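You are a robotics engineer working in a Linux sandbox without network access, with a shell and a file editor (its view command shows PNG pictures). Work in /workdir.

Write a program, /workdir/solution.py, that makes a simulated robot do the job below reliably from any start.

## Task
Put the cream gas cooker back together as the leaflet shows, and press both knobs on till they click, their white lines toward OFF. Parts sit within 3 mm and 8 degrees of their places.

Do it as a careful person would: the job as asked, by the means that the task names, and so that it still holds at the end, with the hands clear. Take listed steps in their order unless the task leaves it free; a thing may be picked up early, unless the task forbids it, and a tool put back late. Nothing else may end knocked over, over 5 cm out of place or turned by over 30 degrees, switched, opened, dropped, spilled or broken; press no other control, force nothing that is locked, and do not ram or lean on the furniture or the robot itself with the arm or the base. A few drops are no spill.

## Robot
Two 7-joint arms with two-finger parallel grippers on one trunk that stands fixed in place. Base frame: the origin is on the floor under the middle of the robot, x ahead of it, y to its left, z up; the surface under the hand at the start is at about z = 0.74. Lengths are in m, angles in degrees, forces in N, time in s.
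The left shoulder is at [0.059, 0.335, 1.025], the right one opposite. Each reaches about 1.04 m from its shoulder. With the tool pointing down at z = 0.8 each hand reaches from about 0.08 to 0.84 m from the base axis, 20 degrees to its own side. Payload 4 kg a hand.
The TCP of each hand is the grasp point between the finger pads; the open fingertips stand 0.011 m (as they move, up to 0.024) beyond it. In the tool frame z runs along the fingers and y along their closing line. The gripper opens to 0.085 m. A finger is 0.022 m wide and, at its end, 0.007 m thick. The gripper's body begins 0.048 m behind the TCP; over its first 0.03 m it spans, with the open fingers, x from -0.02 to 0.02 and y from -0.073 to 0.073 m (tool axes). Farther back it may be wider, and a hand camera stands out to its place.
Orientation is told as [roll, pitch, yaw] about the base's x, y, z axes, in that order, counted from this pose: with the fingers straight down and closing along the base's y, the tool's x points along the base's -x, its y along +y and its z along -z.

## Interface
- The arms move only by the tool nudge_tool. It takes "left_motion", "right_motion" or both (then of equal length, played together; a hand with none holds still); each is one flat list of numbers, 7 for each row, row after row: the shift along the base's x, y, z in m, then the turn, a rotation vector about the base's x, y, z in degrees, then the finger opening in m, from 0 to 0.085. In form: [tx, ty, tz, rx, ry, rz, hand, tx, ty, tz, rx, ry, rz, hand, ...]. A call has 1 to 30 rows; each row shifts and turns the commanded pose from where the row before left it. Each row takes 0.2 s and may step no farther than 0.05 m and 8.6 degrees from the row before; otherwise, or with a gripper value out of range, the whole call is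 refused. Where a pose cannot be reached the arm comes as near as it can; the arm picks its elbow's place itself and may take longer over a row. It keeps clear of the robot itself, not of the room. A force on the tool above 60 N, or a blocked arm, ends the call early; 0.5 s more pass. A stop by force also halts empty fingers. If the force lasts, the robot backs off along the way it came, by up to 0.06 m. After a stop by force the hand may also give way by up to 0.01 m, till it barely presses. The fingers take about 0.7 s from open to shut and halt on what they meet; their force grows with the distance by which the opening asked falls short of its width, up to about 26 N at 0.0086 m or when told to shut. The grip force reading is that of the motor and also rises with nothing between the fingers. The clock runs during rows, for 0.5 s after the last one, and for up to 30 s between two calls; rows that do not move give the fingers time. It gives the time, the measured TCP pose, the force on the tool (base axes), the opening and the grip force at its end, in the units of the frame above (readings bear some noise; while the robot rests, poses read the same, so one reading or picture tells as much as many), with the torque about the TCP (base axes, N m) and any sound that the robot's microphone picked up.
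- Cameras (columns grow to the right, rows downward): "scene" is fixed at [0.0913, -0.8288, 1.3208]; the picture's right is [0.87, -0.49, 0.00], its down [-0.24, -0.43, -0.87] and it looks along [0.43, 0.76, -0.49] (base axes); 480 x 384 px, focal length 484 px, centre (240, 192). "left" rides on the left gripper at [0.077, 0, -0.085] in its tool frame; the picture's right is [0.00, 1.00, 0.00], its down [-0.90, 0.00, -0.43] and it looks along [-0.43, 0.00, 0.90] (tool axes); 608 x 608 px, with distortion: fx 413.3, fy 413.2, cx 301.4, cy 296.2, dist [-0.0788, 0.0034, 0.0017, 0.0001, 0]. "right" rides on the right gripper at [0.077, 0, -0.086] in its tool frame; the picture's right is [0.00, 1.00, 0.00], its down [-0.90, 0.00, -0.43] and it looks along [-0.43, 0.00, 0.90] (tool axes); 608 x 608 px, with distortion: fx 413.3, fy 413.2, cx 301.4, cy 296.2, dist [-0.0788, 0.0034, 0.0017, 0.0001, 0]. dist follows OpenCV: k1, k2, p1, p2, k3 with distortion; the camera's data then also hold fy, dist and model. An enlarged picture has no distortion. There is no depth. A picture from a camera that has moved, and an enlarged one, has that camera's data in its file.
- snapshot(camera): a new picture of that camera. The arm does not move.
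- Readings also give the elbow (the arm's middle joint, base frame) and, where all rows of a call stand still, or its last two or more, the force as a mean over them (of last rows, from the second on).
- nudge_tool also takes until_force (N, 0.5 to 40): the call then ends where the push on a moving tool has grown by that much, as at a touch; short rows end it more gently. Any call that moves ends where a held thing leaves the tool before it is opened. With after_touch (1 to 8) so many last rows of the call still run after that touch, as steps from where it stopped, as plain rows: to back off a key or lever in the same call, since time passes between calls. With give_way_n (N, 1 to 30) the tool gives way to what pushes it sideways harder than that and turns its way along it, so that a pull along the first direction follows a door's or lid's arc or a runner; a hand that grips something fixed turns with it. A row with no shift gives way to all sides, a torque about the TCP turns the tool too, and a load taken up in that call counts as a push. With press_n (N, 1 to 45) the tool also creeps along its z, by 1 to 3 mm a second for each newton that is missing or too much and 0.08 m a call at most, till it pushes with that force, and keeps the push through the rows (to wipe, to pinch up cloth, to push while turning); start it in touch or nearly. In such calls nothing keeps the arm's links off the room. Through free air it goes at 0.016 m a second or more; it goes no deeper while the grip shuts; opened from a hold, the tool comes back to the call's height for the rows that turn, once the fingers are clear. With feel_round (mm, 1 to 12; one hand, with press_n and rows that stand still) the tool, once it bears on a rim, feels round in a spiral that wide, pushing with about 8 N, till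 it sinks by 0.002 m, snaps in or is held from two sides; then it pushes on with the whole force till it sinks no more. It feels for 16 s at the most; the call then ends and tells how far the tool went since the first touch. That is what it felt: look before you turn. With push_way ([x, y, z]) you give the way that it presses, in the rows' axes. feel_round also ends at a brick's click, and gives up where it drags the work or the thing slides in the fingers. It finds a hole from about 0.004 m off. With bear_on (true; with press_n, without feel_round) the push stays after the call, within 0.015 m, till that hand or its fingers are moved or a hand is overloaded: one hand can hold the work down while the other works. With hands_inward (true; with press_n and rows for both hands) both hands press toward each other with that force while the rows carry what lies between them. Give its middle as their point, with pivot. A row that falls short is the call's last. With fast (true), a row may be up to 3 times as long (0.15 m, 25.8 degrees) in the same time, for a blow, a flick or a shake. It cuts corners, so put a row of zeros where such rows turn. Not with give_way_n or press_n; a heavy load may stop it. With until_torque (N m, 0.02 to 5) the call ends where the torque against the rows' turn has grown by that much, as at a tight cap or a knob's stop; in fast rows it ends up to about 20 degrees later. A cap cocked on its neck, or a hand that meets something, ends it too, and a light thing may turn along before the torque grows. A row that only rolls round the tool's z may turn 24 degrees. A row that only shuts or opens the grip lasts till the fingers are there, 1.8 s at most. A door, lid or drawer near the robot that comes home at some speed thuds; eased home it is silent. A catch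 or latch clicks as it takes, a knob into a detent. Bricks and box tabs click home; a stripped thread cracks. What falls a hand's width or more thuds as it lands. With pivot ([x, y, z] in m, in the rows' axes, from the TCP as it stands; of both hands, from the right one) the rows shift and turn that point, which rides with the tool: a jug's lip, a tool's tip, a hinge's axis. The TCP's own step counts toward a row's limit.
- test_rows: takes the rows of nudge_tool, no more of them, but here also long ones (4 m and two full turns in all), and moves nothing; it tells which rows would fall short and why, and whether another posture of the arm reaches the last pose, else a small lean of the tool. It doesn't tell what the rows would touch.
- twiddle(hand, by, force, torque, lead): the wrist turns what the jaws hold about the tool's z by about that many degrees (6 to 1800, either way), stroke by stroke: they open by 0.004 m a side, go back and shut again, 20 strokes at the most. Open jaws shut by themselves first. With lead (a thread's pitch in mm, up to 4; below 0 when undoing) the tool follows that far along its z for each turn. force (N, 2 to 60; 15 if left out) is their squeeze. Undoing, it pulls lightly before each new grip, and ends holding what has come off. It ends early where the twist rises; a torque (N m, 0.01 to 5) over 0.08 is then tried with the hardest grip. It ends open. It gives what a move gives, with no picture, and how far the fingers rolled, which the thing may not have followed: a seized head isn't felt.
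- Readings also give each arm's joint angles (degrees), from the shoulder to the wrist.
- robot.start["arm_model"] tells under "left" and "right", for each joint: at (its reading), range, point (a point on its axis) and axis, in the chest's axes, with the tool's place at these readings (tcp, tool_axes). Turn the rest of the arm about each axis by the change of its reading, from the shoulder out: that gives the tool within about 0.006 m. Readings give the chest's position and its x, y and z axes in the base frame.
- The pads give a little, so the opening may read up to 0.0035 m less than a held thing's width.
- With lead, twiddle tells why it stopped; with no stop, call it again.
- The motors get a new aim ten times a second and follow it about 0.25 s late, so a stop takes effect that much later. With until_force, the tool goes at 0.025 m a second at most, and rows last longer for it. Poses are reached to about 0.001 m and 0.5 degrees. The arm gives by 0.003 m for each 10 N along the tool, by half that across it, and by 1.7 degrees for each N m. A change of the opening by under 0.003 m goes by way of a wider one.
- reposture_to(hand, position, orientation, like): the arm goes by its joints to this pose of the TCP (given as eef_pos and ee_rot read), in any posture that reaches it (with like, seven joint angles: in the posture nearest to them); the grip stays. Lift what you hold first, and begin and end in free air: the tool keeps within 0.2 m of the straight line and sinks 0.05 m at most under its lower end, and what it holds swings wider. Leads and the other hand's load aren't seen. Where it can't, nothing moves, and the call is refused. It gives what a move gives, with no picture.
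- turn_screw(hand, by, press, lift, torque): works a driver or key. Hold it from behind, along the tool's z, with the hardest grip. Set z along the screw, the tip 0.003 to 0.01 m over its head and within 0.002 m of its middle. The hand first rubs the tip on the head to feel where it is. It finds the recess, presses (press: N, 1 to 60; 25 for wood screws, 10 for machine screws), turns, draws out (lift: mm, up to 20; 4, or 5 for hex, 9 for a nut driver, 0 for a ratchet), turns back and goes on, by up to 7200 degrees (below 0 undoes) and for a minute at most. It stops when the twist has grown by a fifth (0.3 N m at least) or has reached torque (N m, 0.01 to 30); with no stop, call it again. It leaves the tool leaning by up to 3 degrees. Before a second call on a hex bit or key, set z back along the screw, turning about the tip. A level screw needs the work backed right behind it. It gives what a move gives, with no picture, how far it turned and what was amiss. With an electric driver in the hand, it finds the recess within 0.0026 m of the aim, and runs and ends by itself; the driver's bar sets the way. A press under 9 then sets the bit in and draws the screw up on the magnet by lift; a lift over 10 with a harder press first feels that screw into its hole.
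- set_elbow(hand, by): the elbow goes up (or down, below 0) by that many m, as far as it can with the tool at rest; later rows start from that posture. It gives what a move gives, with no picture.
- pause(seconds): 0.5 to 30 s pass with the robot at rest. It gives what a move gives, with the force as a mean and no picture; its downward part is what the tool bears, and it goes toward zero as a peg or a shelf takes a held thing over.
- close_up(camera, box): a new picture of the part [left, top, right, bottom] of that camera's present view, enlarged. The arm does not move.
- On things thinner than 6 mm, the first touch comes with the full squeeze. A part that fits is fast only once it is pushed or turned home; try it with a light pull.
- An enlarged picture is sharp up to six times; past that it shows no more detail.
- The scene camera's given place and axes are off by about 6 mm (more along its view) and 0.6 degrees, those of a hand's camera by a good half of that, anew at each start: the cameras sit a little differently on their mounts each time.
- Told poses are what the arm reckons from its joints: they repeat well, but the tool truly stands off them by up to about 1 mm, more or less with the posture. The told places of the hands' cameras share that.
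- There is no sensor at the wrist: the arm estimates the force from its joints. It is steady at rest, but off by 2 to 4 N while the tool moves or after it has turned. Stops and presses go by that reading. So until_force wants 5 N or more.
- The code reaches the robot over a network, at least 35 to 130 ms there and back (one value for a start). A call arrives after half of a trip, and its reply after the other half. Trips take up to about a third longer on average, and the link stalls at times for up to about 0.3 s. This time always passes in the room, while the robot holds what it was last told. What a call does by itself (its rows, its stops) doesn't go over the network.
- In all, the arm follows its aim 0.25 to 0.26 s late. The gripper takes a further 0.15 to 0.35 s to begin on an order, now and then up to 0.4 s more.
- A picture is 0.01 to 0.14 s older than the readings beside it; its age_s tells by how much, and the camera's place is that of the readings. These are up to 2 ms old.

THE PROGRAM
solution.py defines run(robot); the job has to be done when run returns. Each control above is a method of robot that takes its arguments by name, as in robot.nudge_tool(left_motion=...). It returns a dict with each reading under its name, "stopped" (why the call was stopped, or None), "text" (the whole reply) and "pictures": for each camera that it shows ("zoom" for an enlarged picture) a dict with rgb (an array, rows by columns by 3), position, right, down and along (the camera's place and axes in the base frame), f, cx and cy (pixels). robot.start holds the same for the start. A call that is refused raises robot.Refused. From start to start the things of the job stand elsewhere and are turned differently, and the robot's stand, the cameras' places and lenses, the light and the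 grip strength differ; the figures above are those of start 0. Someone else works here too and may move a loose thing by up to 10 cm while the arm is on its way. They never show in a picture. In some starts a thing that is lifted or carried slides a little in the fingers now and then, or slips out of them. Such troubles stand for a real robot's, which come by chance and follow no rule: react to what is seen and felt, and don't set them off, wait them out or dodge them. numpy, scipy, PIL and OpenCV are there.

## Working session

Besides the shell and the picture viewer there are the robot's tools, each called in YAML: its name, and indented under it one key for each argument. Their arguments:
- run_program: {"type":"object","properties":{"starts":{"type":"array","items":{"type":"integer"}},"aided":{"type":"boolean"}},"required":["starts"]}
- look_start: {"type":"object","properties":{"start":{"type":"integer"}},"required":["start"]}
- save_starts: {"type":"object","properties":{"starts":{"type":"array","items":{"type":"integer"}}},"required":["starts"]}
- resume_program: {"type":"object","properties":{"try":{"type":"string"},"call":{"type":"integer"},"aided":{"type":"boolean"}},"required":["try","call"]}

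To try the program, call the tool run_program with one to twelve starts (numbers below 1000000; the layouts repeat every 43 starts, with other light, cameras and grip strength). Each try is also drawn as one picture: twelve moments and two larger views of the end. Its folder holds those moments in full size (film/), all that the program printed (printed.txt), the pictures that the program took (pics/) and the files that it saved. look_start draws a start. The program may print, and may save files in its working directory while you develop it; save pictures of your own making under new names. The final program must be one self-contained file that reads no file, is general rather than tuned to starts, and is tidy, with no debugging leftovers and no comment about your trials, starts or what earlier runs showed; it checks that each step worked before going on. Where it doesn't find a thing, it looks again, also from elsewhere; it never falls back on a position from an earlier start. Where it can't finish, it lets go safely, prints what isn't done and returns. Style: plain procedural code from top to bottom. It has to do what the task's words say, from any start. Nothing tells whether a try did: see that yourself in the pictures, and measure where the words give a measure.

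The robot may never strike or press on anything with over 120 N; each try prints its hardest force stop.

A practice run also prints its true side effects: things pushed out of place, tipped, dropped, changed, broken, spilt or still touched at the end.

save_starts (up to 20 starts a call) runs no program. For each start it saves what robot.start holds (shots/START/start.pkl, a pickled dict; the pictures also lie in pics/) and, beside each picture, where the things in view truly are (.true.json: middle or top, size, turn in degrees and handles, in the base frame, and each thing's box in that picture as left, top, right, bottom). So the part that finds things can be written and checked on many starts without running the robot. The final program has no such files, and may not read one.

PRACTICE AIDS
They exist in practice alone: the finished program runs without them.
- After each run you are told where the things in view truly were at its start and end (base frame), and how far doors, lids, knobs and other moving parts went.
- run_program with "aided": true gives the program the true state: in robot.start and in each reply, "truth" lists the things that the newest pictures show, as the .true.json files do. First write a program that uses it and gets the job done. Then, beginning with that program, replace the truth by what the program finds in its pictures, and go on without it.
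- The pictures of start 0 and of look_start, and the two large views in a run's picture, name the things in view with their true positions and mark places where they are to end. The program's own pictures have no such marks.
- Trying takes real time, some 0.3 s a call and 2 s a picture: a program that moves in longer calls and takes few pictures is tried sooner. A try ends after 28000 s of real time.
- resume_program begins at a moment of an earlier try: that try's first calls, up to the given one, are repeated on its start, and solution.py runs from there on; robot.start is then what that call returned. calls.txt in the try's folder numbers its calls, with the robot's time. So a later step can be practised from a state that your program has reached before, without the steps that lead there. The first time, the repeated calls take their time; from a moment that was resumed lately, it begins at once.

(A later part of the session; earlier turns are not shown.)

View /workdir/dev/m0.png

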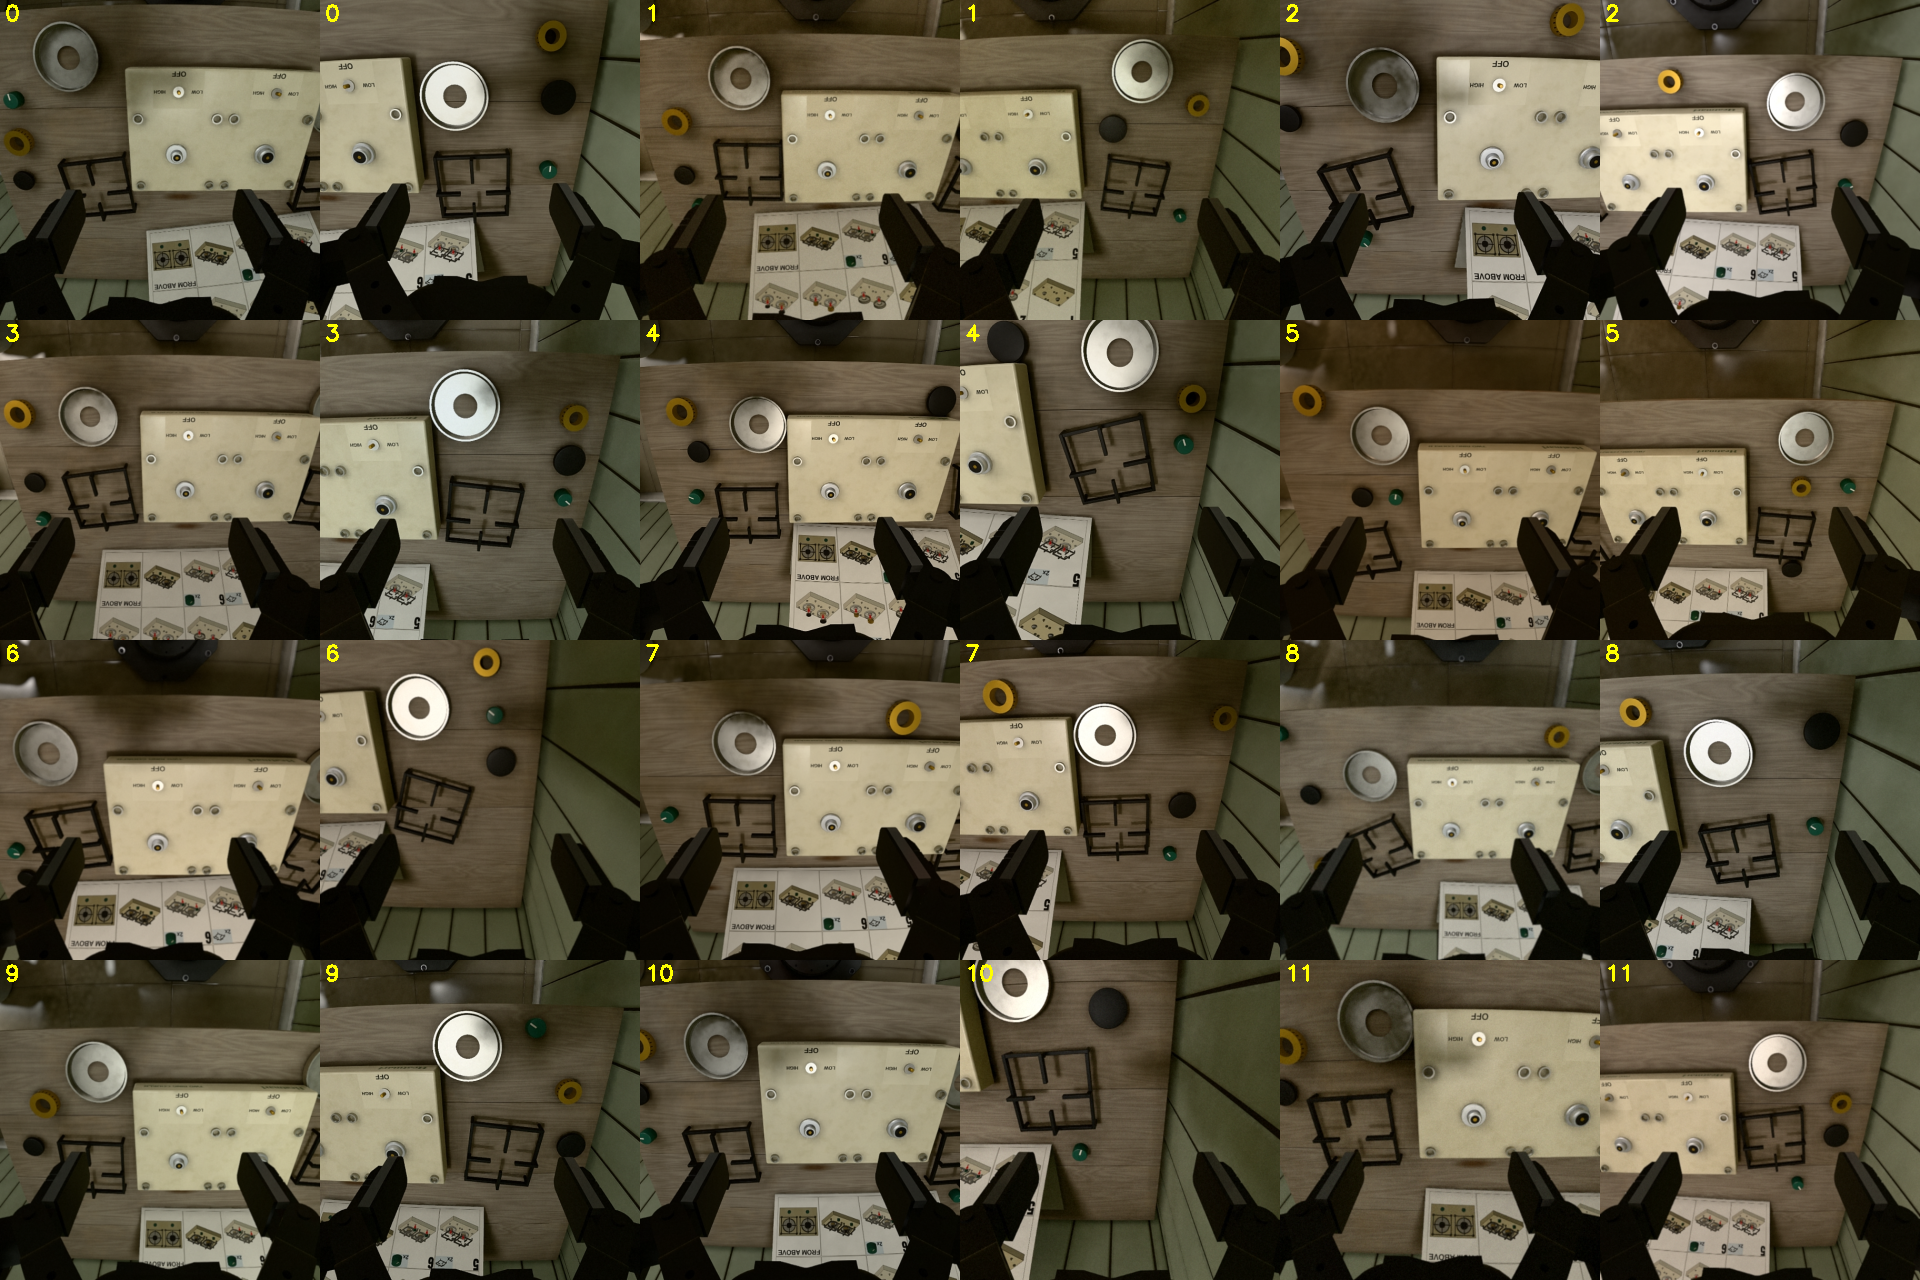

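```bash
cd /workdir; cat > dev/base.py <<'E'
import numpy as np, cv2
from scipy.spatial.transform import Rotation as Rot
R0=np.diag([-1.,1,-1])
S={}
def pose(h):
    r=S['r']
    return np.array(r[h+'_eef_pos']), Rot.from_euler('xyz',r[h+'_ee_rot'],degrees=True)
def rows(h,p,R,w,step=.045,turn=8):
    p0,Ra=pose(h)
    d=np.array(p)-p0; rv=(R*Ra.inv()).as_rotvec(degrees=True)
    n=max(1,int(np.ceil(max(np.linalg.norm(d)/step,np.linalg.norm(rv)/turn))))
    return [[*(d/n),*(rv/n),w]]*n
def show(h,tag=''):
    r=S['r']
    print(tag,'t',r['time'],r[h+'_eef_pos'],r[h+'_ee_rot'],'F',r[h+'_contact_force'],'T',r[h+'_wrist_torque'],'w',r[h+'_gripper_width'],r[h+'_gripper_force'],r['stopped'],r.get('sound'))
def nudge(h,rw,**k):
    for i in range(0,len(rw),30):
        S['r']=S['robot'].nudge_tool(**{h+'_motion':[float(v) for r in rw[i:i+30] for v in r]},**k)
    show(h)
    return S['r']
def move(h,p,e=(0,0,0),w=.085,step=.045,**k):
    R=e if isinstance(e,Rot) else Rot.from_euler('xyz',e,degrees=True)
    return nudge(h,rows(h,p,R,w,step),**k)
def look(h,target,dist,e,w=.085,up=0):
    R=Rot.from_euler('xyz',e,degrees=True); M=R.as_matrix()@R0
    a=np.radians(25.4-up)
    al=M@np.array([-np.sin(a),0,np.cos(a)])
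    move(h,np.array(target)-al*dist-M@np.array([.077,0,-.085]),R,w)
def proj(c,P):
    d=np.atleast_2d(P)-c['position']
    z=d@np.array(c['along']); x=d@np.array(c['right'])/z; y=d@np.array(c['down'])/z
    if c.get('dist') is not None:
        k1,k2,p1,p2,k3=c['dist']; r=x*x+y*y; g=1+k1*r+k2*r*r+k3*r**3
        x,y=x*g+2*p1*x*y+p2*(r+2*x*x),y*g+p1*(r+2*y*y)+2*p2*x*y
    return np.stack([c['cx']+c['f']*x,c['cy']+c.get('fy',c['f'])*y],-1)
def snap(h):
    r=S['robot'].snapshot(camera=h); S['pic']=r['pictures'][h]; S['truth']=r.get('truth'); return S['pic']
def zoom(h,P,rad):
    c=S['pic']; u,v=proj(c,P)[0]; r=rad*c['f']/((np.array(P)-c['position'])@c['along'])
    r=S['robot'].close_up(camera=h,box=[int(u-r),int(v-r),int(u+r),int(v+r)])
    return r['pictures']['zoom']
E
cat dev/base.py > solution.py; cat >> solution.py <<'E'
def run(robot):
    S['robot']=robot; S['r']=robot.start
    print(robot.start.get('truth'))
    move('left',[.4,.38,1.05])
    print(S['r']['text'],S['r'].keys(), S['r']['pictures'].keys())
    h='right'
    look(h,[.84,.03,.86],.42,(0,-22,0),up=15); snap(h)
    z=zoom(h,[.84,.03,.86],.21); print({k:(v if k!='rgb' else v.shape) for k,v in z.items()})
    for y in(-.06,.12):
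        zoom(h,[.86,y,.92],.1); zoom(h,[.81,y,.80],.1)
    look(h,[.54,0,.79],.32,(0,12,0),up=13); snap(h)
    zoom(h,[.57,-.08,.80],.04);zoom(h,[.57,.08,.80],.04);zoom(h,[.44,-.08,.80],.04);zoom(h,[.44,.08,.80],.04)
    look(h,[.52,0,.79],.32,(0,-35,0),up=13); snap(h)
    zoom(h,[.55,-.08,.80],.04);zoom(h,[.55,.08,.80],.04);zoom(h,[.44,-.08,.80],.04);zoom(h,[.44,.08,.80],.04)
    move(h,[.45,-.2,1.0])
    for e in ((0,12,0),(0,-35,0)):
        look(h,[.42,-.33,.75],.28,e,up=13); snap(h)
        zoom(h,[.373,-.278,.749],.07); zoom(h,[.445,-.396,.751],.03)
        look(h,[.6,-.33,.75],.3,e,up=13); snap(h)
        zoom(h,[.532,-.409,.75],.04); zoom(h,[.628,-.424,.748],.04); zoom(h,[.638,-.247,.765],.1)
E
```

```text
(no output)
```

run_program:
  starts: [0]
  aided: true

```text
start 0: the program crashed; ended at 11 s after 13 calls; force stops 0; side effects: none; picture: runs/005_start0/film.png
truly, at the start (base frame, m): steel drip ring middle [0.456, 0.239, 0.749], turned 50.0 degrees; large brass burner crown middle [0.532, -0.409, 0.75], turned 61.0 degrees; large black burner cap middle [0.456, 0.418, 0.748], turned -123.0 degrees; iron pan support middle [0.63, 0.27, 0.765], turned -88.0 degrees; steel drip ring middle [0.373, -0.278, 0.749], turned -86.0 degrees; small brass burner crown middle [0.36, 0.393, 0.75], turned -47.0 degrees; small black burner cap middle [0.628, -0.424, 0.748], turned -59.0 degrees; iron pan support middle [0.638, -0.247, 0.765], turned -173.0 degrees; green cooker knob middle [0.598, 0.419, 0.751], turned -87.0 degrees; green cooker knob middle [0.445, -0.396, 0.751], turned -85.0 degrees
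truly, at the end (base frame, m): steel drip ring middle [0.456, 0.239, 0.749], turned 50.0 degrees; large brass burner crown middle [0.532, -0.409, 0.75], turned 61.0 degrees; large black burner cap middle [0.456, 0.418, 0.748], turned -123.0 degrees; iron pan support middle [0.63, 0.27, 0.765], turned -88.0 degrees; steel drip ring middle [0.373, -0.278, 0.749], turned -86.0 degrees; small brass burner crown middle [0.36, 0.393, 0.75], turned -47.0 degrees; small black burner cap middle [0.628, -0.424, 0.748], turned -59.0 degrees; iron pan support middle [0.638, -0.247, 0.765], turned -173.0 degrees; green cooker knob middle [0.598, 0.419, 0.751], turned -87.0 degrees; green cooker knob middle [0.445, -0.396, 0.751], turned -85.0 degrees; cooker leaflet middle [0.849, 0.074, 0.873], turned -82.0 degrees
_force: [0.7, 1.2, -1.6]
left_wrist_torque: [0.0, 0.09, 0.06]
left_gripper_width: 0.0852
left_gripper_force: 0.1
left_joint angles: [-61.0, 12.9, -63.1, 98.7, 11.7, 75.5, 175.6]
left_elbow: [0.095, 0.4121, 1.4361]
right_eef_pos: [0.4445, -0.1158, 1.0739]
right_ee_rot: [0.0, 0.1, -0.1]
right_contact_force: [0.4, 0.0, 0.7]
right_wrist_torque: [-0.06, 0.09, 0.19]
right_gripper_width: 0.0852
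right_gripper_force: 0.1
right_joint angles: [8.2, 20.7, -30.7, 78.9, 10.4, 83.3, 141.5]
right_elbow: [0.205, -0.3149, 1.4199]
left joints allow a turn about the tool's z of: [60.0, -360.0]
chest position: [-0.0001, 0.0, 1.0249]
chest axes: [[1.0, 0.0, 0.0], [0.0, 1.0, -0.0001], [0.0, 0.0001, 1.0]] dict_keys(['stopped', 'text', 'time', 'left_eef_pos', 'left_ee_rot', 'left_contact_force', 'left_wrist_torque', 'left_gripper_width', 'left_gripper_force', 'left_joint angles', 'left_elbow', 'right_eef_pos', 'right_ee_rot', 'right_contact_force', 'right_wrist_torque', 'right_gripper_width', 'right_gripper_force', 'right_joint angles', 'right_elbow', "left joints allow a turn about the tool's z of", 'chest position', 'chest axes', 'truth', 'pictures']) dict_keys([])
 t 4.2 [0.6624, 0.0009, 1.1454] [0.1, -17.7, 0.0] F [-1.3, 2.2, -0.5] T [-0.3, -0.13, -0.23] w 0.0852 0.0 None None
{'position': array([5.6380e-01, 4.0000e-04, 1.2034e+00]), 'right': array([-8.0e-04,  1.0e+00,  2.7e-03]), 'down': array([ 0.7294, -0.0012,  0.684 ]), 'along': array([ 0.684 ,  0.0025, -0.7294]), 'f': 605.3, 'cx': 262.1, 'cy': 355.8, 'age_s': 0.117, 'rgb': (608, 608, 3)}
 t 10.7 [0.6256, 0.0007, 1.0683] [0.7, -1.8, 0.0] F [0.0, 1.2, 0.9] T [-0.14, -0.04, 0.14] w 0.0852 0.1 None None
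Traceback (most recent call last):
  File "solution.py", line 53, in run
    zoom(h,[.57,-.08,.80],.04);zoom(h,[.57,.08,.80],.04);zoom(h,[.44,-.08,.80],.04);zoom(h,[.44,.08,.80],.04)
                                                         ~~~~^^^^^^^^^^^^^^^^^^^^^^
  File "solution.py", line 40, in zoom
    r=S['robot'].close_up(camera=h,box=[int(u-r),int(v-r),int(u+r),int(v+r)])
Refused: -134 is not a number from 0 to 608
```

```bash
cd /workdir/runs/005_start0; ls . pics film; cut -c1-400 calls.txt; cat printed.txt | cut -c1-300 | head -20
```

```text
.:
calls.txt
film
film.png
pics
printed.txt
solution.py

film:
00_0s.png
01_0s.png
02_0s.png
03_11s.png
04_11s.png
05_11s.png
06_11s.png
07_11s.png
08_11s.png
09_11s.png
10_11s.png
11_11s.png

pics:
000_left.json
000_left.png
000_right.json
000_right.png
000_scene.json
000_scene.png
003_right.json
003_right.png
004_zoom.json
004_zoom.png
005_zoom.json
005_zoom.png
006_zoom.json
006_zoom.png
007_zoom.json
007_zoom.png
008_zoom.json
008_zoom.png
011_right.json
011_right.png
012_zoom.json
012_zoom.png
013_zoom.json
013_zoom.png
1 1.7 s nudge_tool
2 4.2 s nudge_tool
3 4.3 s snapshot
4 4.3 s close_up
5 4.5 s close_up
6 4.6 s close_up
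7 4.7 s close_up
8 4.8 s close_up
9 10.7 s nudge_tool
10 10.8 s snapshot
11 10.9 s close_up
12 11.0 s close_up
[{'name': 'steel drip ring', 'centre': [0.456, 0.239, 0.749], 'size': [0.116, 0.113, 0.018], 'yaw': 50.0, 'tilt': 0, 'foot_top_z': [0.74, 0.758]}, {'name': 'large brass burner crown', 'centre': [0.532, -0.409, 0.75], 'size': [0.056, 0.056, 0.02], 'yaw': 61.0, 'tilt': 0, 'foot_top_z': [0.74, 0.76]}, 
 t 1.7 [0.3995, 0.3805, 1.0503] [-0.2, -0.1, -0.1] F [0.7, 1.2, -1.6] T [0.0, 0.09, 0.06] w 0.0852 0.1 None None
time: 1.7
left_eef_pos: [0.3995, 0.3805, 1.0503]
left_ee_rot: [-0.2, -0.1, -0.1]
left_contact_force: [0.7, 1.2, -1.6]
left_wrist_torque: [0.0, 0.09, 0.06]
left_gripper_width: 0.0852
left_gripper_force: 0.1
left_joint angles: [-61.0, 12.9, -63.1, 98.7, 11.7, 75.5, 175.6]
left_elbow: [0.095, 0.4121, 1.4361]
right_eef_pos: [0.4445, -0.1158, 1.0739]
right_ee_rot: [0.0, 0.1, -0.1]
right_contact_force: [0.4, 0.0, 0.7]
right_wrist_torque: [-0.06, 0.09, 0.19]
right_gripper_width: 0.0852
right_gripper_force: 0.1
right_joint angles: [8.2, 20.7, -30.7, 78.9, 10.4, 83.3, 141.5]
right_elbow: [0.205, -0.3149, 1.4199]
left joints allow a turn about the tool's z of: [60.0, -360.0]
```

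```bash
cd /workdir; cat > dev/tile.py <<'E'
import sys,cv2,numpy as np,glob
# usage: tile.py dir cols size rot ids...
d=sys.argv[1]; cols=int(sys.argv[2]); sz=int(sys.argv[3]); opt=sys.argv[4]
ims=[]
for i in sys.argv[5:]:
    for f in sorted(glob.glob(f'{d}/{i}*.png')):
        im=cv2.imread(f)
        if 'r' in opt: im=im[::-1,::-1].copy()
        if 'g' in opt: im=(255*(im/255.)**.55).astype(np.uint8)
        im=cv2.resize(im,(sz,sz),interpolation=cv2.INTER_AREA if sz<im.shape[0] else cv2.INTER_CUBIC)
        cv2.putText(im,f.split('/')[-1][:-4],(5,18),0,.55,(0,255,255),1); ims.append(im)
while len(ims)%cols: ims.append(ims[0]*0)
cv2.imwrite('/workdir/dev/t.png',np.vstack([np.hstack(ims[i:i+cols]) for i in range(0,len(ims),cols)]))
E
python3 dev/tile.py runs/005_start0/pics 3 608 r 003 004 005 006 007 008 011 012 013
```

```text
(no output)
```

View /workdir/dev/t.png

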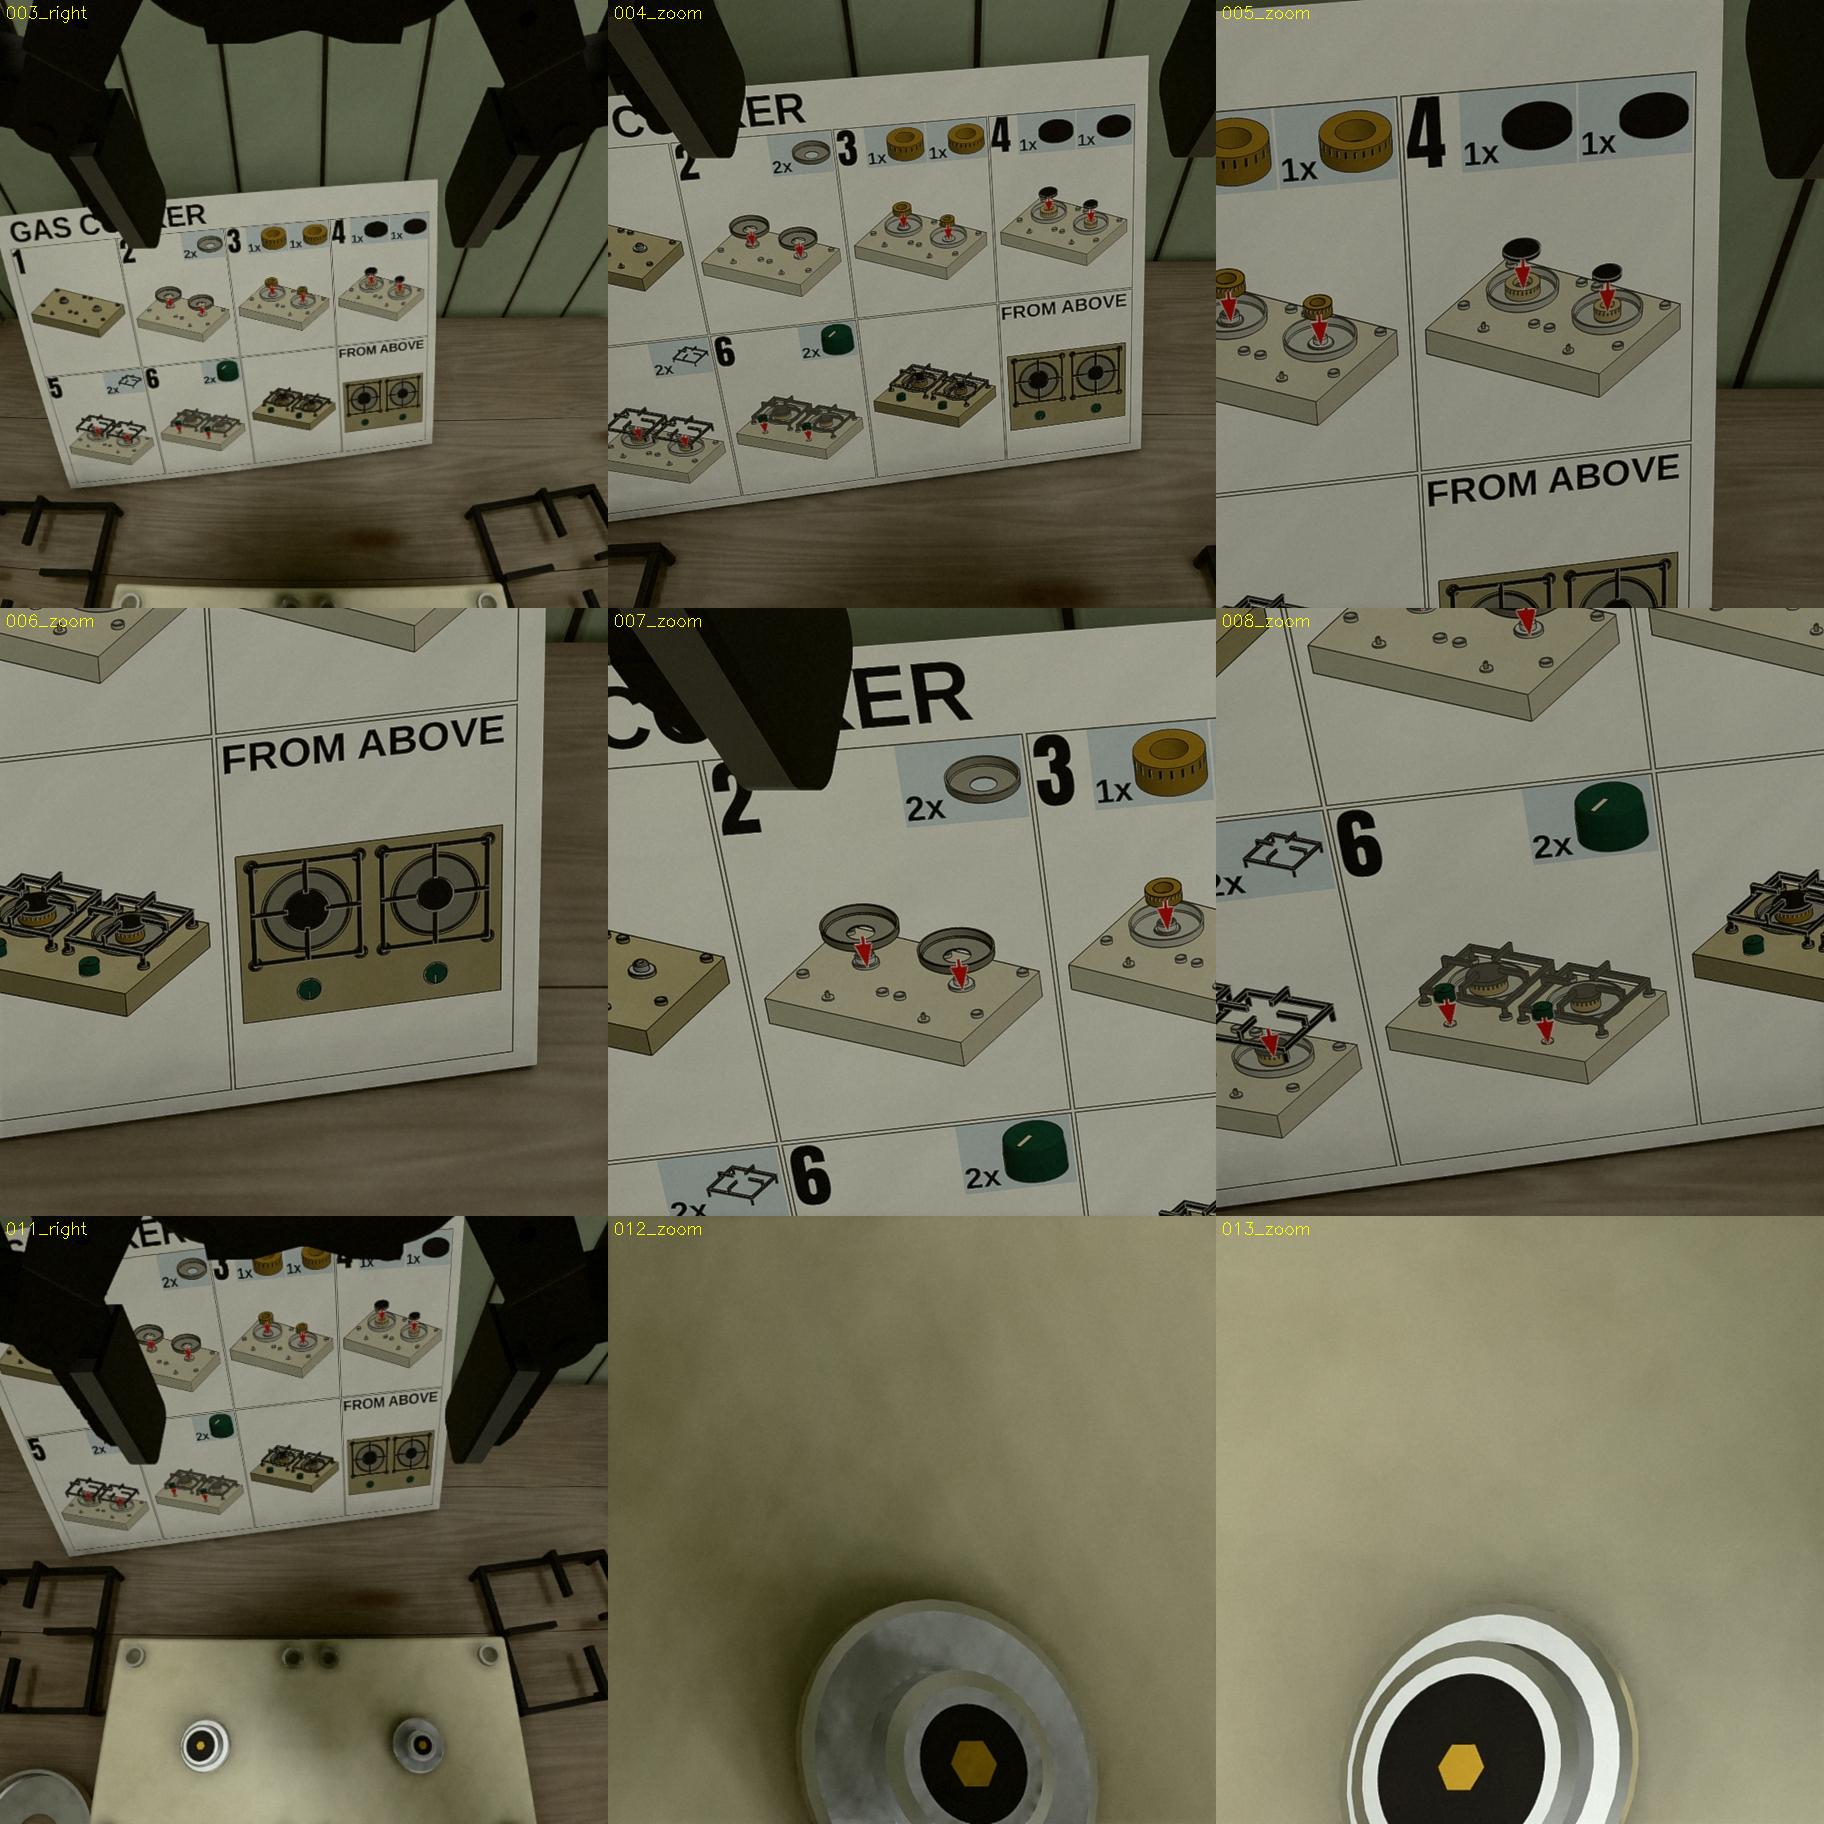

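```bash
cd /workdir; python3 - <<'E'
s=open('dev/base.py').read()
s=s.replace("r['stopped'],r.get('sound'))","""r['stopped'],'J',r[h+'_joint angles'])
    for l in r['text'].split('\\n'):
        if not l.startswith(('left_','right_','time','chest')): print('      |',l)""")
s=s.replace("""    r=S['robot'].close_up(camera=h,box=[int(u-r),int(v-r),int(u+r),int(v+r)])""","""    r=min(r,303); u=np.clip(u,r,607-r); v=np.clip(v,r,607-r)
    r=S['robot'].close_up(camera=h,box=[int(u-r),int(v-r),int(u+r),int(v+r)])""")
open('dev/base.py','w').write(s)
E
cat dev/base.py > solution.py; cat >> solution.py <<'E'
def run(robot):
    S['robot']=robot; S['r']=robot.start
    move('left',[.45,.38,1.05])
    h='right'
    look(h,[.50,0,.79],.32,(0,0,0),up=13); snap(h)
    zoom(h,[.54,-.08,.80],.04);zoom(h,[.54,.08,.80],.04);zoom(h,[.43,-.08,.80],.04);zoom(h,[.43,.08,.80],.04)
    look(h,[.50,0,.79],.32,(0,-30,0),up=5); snap(h)
    zoom(h,[.54,-.08,.80],.04);zoom(h,[.54,.08,.80],.04);zoom(h,[.43,-.08,.80],.04);zoom(h,[.43,.08,.80],.04);zoom(h,[.475,0,.79],.04)
    move(h,[.45,-.2,1.0])
    for e in ((0,0,0),(0,-30,0)):
        look(h,[.42,-.33,.75],.28,e,up=8); snap(h)
        zoom(h,[.373,-.278,.749],.07); zoom(h,[.445,-.396,.751],.03)
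        look(h,[.6,-.33,.75],.34,e,up=8); snap(h)
        zoom(h,[.532,-.409,.75],.04); zoom(h,[.628,-.424,.748],.04); zoom(h,[.638,-.247,.765],.1)
E
```

```text
(no output)
```

run_program:
  starts: [0]
  aided: true

```text
start 0: the program ran to its end; ended at 20 s after 33 calls; force stops 0; side effects: none; picture: runs/006_start0/film.png
truly, at the start (base frame, m): steel drip ring middle [0.456, 0.239, 0.749], turned 50.0 degrees; large brass burner crown middle [0.532, -0.409, 0.75], turned 61.0 degrees; large black burner cap middle [0.456, 0.418, 0.748], turned -123.0 degrees; iron pan support middle [0.63, 0.27, 0.765], turned -88.0 degrees; steel drip ring middle [0.373, -0.278, 0.749], turned -86.0 degrees; small brass burner crown middle [0.36, 0.393, 0.75], turned -47.0 degrees; small black burner cap middle [0.628, -0.424, 0.748], turned -59.0 degrees; iron pan support middle [0.638, -0.247, 0.765], turned -173.0 degrees; green cooker knob middle [0.598, 0.419, 0.751], turned -87.0 degrees; green cooker knob middle [0.445, -0.396, 0.751], turned -85.0 degrees
truly, at the end (base frame, m): steel drip ring middle [0.456, 0.239, 0.749], turned 50.0 degrees; large brass burner crown middle [0.532, -0.409, 0.75], turned 61.0 degrees; large black burner cap middle [0.456, 0.418, 0.748], turned -123.0 degrees; iron pan support middle [0.63, 0.27, 0.765], turned -88.0 degrees; steel drip ring middle [0.373, -0.278, 0.749], turned -86.0 degrees; small brass burner crown middle [0.36, 0.393, 0.75], turned -47.0 degrees; small black burner cap middle [0.628, -0.424, 0.748], turned -59.0 degrees; iron pan support middle [0.638, -0.247, 0.765], turned -173.0 degrees; green cooker knob middle [0.598, 0.419, 0.751], turned -87.0 degrees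; green cooker knob middle [0.445, -0.396, 0.751], turned -85.0 degrees
 t 2.0 [0.4503, 0.3797, 1.0491] [-0.1, 0.0, 0.0] F [0.8, 1.9, -1.3] T [-0.12, 0.08, 0.03] w 0.0852 0.1 None J [-40.5, 17.0, -43.9, 91.0, 11.8, 76.9, 175.3]
      | left joints allow a turn about the tool's z of: [0.0, -360.0]
 t 3.5 [0.5084, -0.0002, 1.0166] [-0.1, 0.2, 0.0] F [0.7, -0.4, 0.6] T [0.01, 0.19, 0.04] w 0.0852 0.0 None J [22.8, 38.7, -28.5, 60.8, 17.4, 84.6, 132.4]
      | right joints allow a turn about the tool's z of: [340.0, -50.0]
 t 6.0 [0.3633, 0.0008, 0.9599] [0.3, -30.0, 0.0] F [-1.5, -1.1, 0.8] T [0.21, -0.08, 0.09] w 0.0852 0.1 None J [64.0, 16.5, -1.9, 113.1, 41.1, 44.8, 85.9]
      | right joints allow a turn about the tool's z of: [320.0, -100.0]
 t 8.4 [0.4489, -0.2002, 1.0002] [0.0, -0.3, 0.3] F [-0.4, -0.6, 1.1] T [0.09, -0.06, -0.04] w 0.0852 0.2 None J [-5.4, 19.3, -32.1, 95.2, 11.0, 68.4, 151.0]
      | right joints allow a turn about the tool's z of: [350.0, -80.0]
 t 10.5 [0.4146, -0.3299, 0.9321] [-0.3, -0.3, -0.3] F [0.9, 1.2, 0.5] T [-0.05, 0.22, 0.09] w 0.0852 0.1 None J [-23.1, 16.7, -28.8, 112.4, 10.3, 53.1, 168.8]
      | right joints allow a turn about the tool's z of: [360.0, -70.0]
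 t 13.0 [0.5742, -0.331, 0.9899] [0.0, 0.2, -0.2] F [0.7, 0.4, -0.9] T [0.06, 0.18, 0.02] w 0.0852 0.1 None J [-15.6, 33.2, -27.0, 75.1, 14.9, 75.3, 168.4]
      | right joints allow a turn about the tool's z of: [360.0, -40.0]
 t 17.0 [0.3577, -0.3303, 0.9155] [0.0, -25.4, 0.1] F [-1.2, -0.1, 0.9] T [0.07, 0.03, 0.25] w 0.0852 0.1 None J [-108.7, 5.9, -108.3, 144.8, 22.7, 12.5, 160.6]
      | right hand out of reach, approached as far as the arm can: row 6 (row 6: joint 4 at its end (1 is at the shoulder); short by 0.036 m and 4.0 degrees)
      | right joints allow a turn about the tool's z of: [360.0, -80.0]
 t 19.2 [0.4587, -0.3294, 0.9451] [0.1, -30.0, 0.1] F [-1.3, 0.1, 0.9] T [0.09, -0.07, 0.28] w 0.0852 0.1 None J [-50.5, 9.4, -55.4, 131.8, 35.6, 15.2, 145.4]
      | right joints allow a turn about the tool's z of: [360.0, -70.0]
```

```bash
cd /workdir; ls runs/006_start0/pics | grep png | tr '\n' ' '; python3 dev/tile.py runs/006_start0/pics 4 480 r 003 004 005 006 007 009 010 011 012 013 014
```

```text
000_left.png 000_right.png 000_scene.png 003_right.png 004_zoom.png 005_zoom.png 006_zoom.png 007_zoom.png 010_right.png 011_zoom.png 012_zoom.png 013_zoom.png 014_zoom.png 015_zoom.png 018_right.png 019_zoom.png 020_zoom.png 023_right.png 024_zoom.png 025_zoom.png 026_zoom.png 028_right.png 029_zoom.png 030_zoom.png 033_right.png 034_zoom.png 035_zoom.png 036_zoom.png 
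```

View /workdir/dev/t.png

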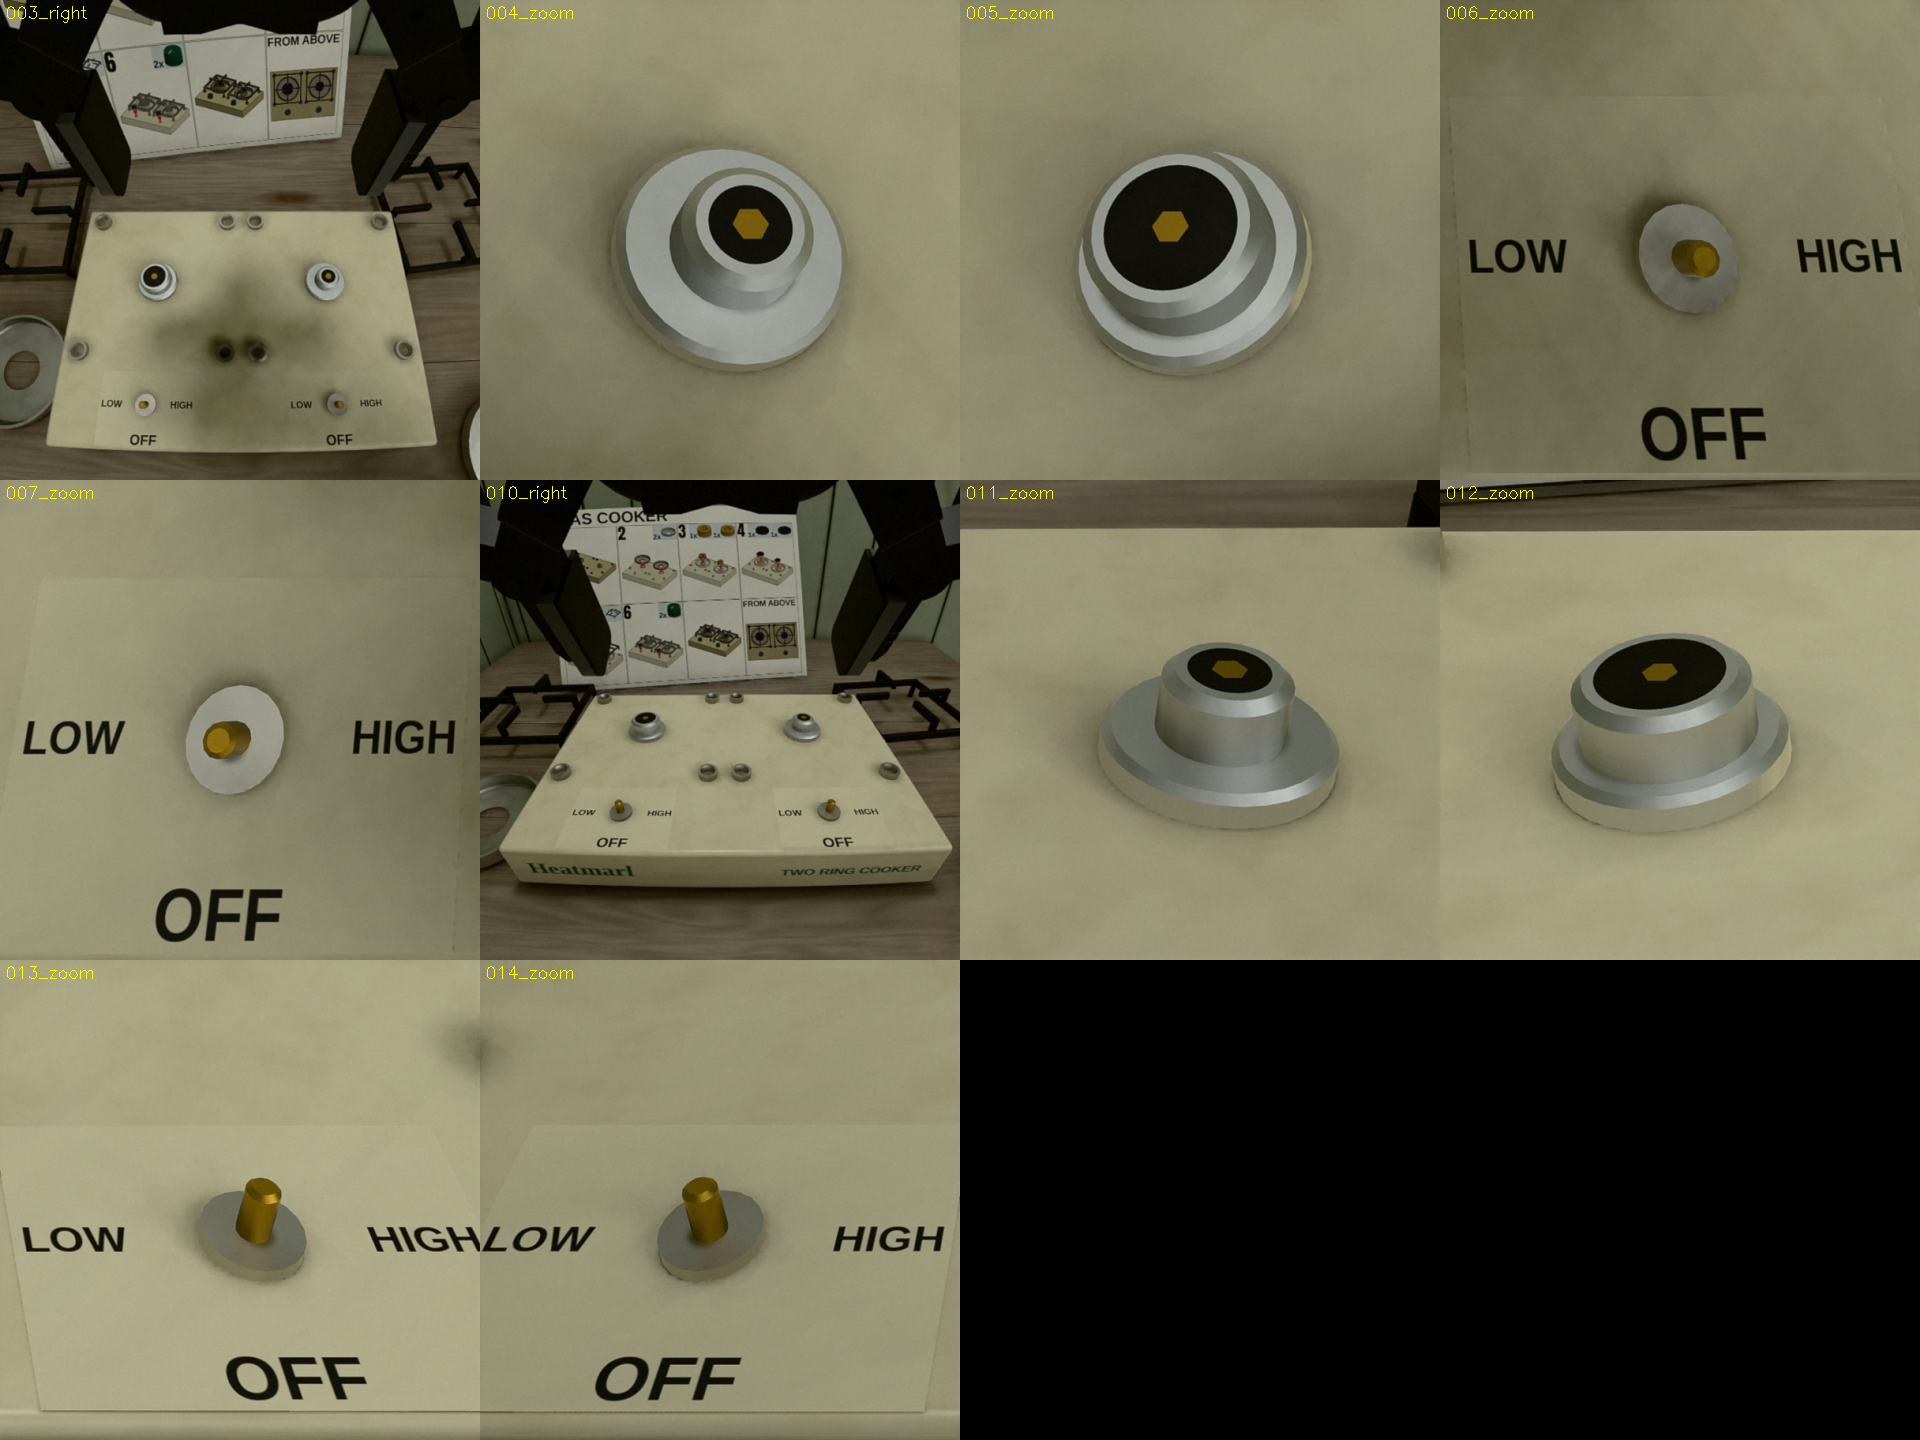

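```bash
cd /workdir; python3 dev/tile.py runs/006_start0/pics 4 480 rg 015 019 020 024 025 026 029 030 034 035 036 033
```

```text
(no output)
```

View /workdir/dev/t.png

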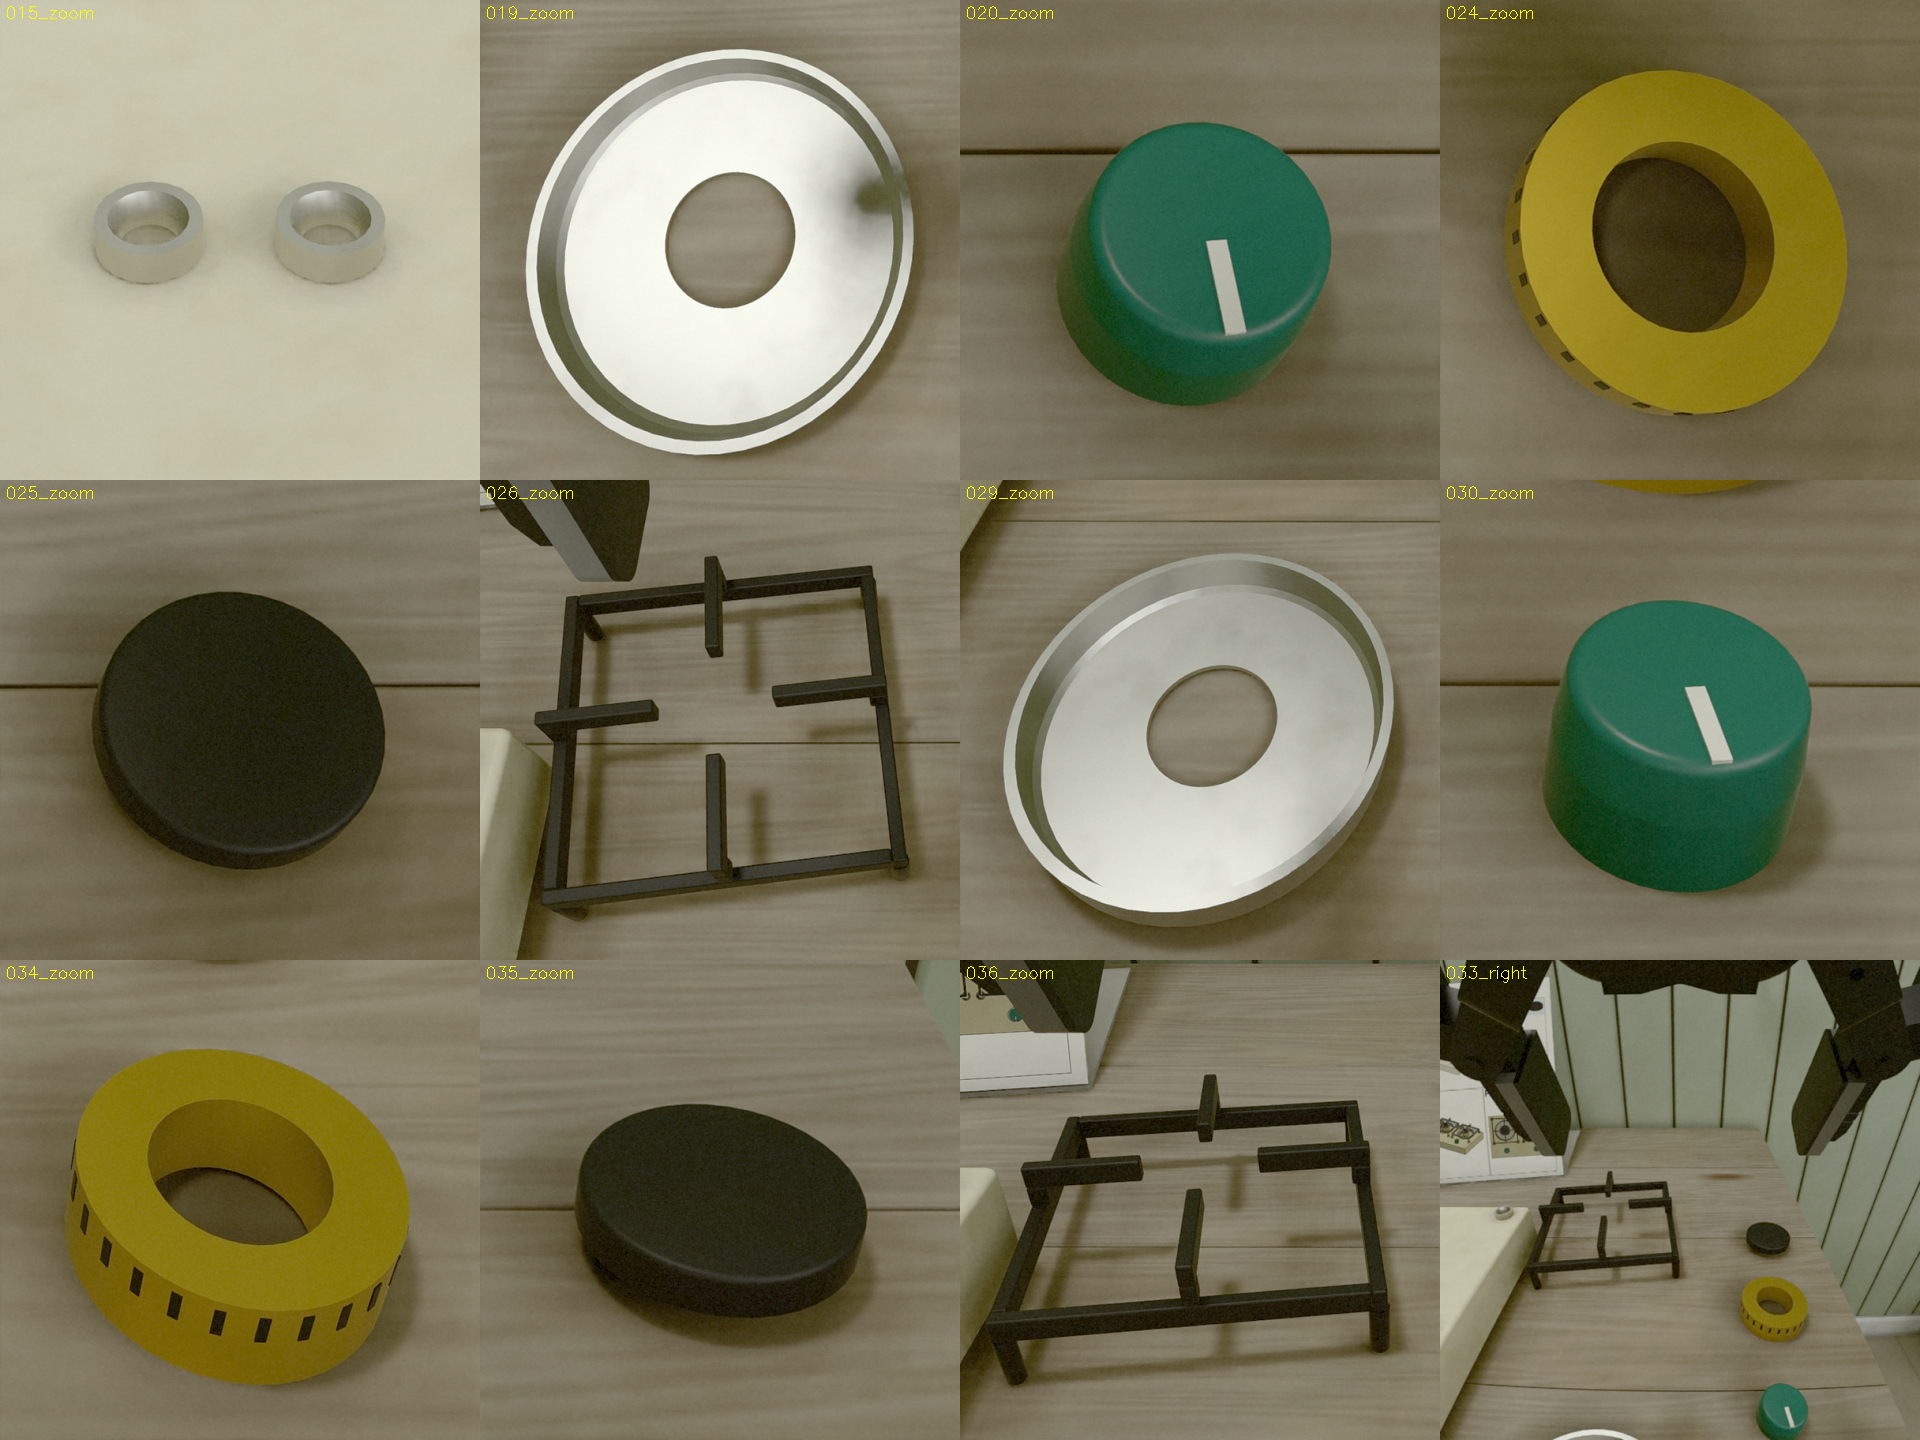

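```bash
cd /workdir; cat dev/base.py > solution.py; cat >> solution.py <<'E'
def run(robot):
    S['robot']=robot; S['r']=robot.start
    move('left',[.45,.40,1.05],(0,0,30))
    for h,sg in (('right',-1),('left',1)):
        for yaw,d in ((0,.3),(0,.22),(45,.26),(90,.3),(135,.26),(180,.28)):
            look(h,[.50,0,.79],d,(0,0,sg*yaw),up=13)
            S['r']=robot.pause(seconds=.5); show(h,'pause')
            if yaw==0:
                S['r']=robot.pause(seconds=1); show(h,'pause')
                nudge(h,[[0,0,0,0,0,0,.085]]*2)
            snap(h)
            for P in ([.55,-.08,.795],[.55,.08,.795],[.435,-.08,.79],[.435,.08,.79],[.48,0,.785],[.615,0,.785]):
                zoom(h,P,.035)
        move(h,[.45,sg*.3,1.03],(0,0,sg*90))
        move(h,[.45,sg*.42,1.05],(0,0,sg*30))
E
```

```text
(no output)
```

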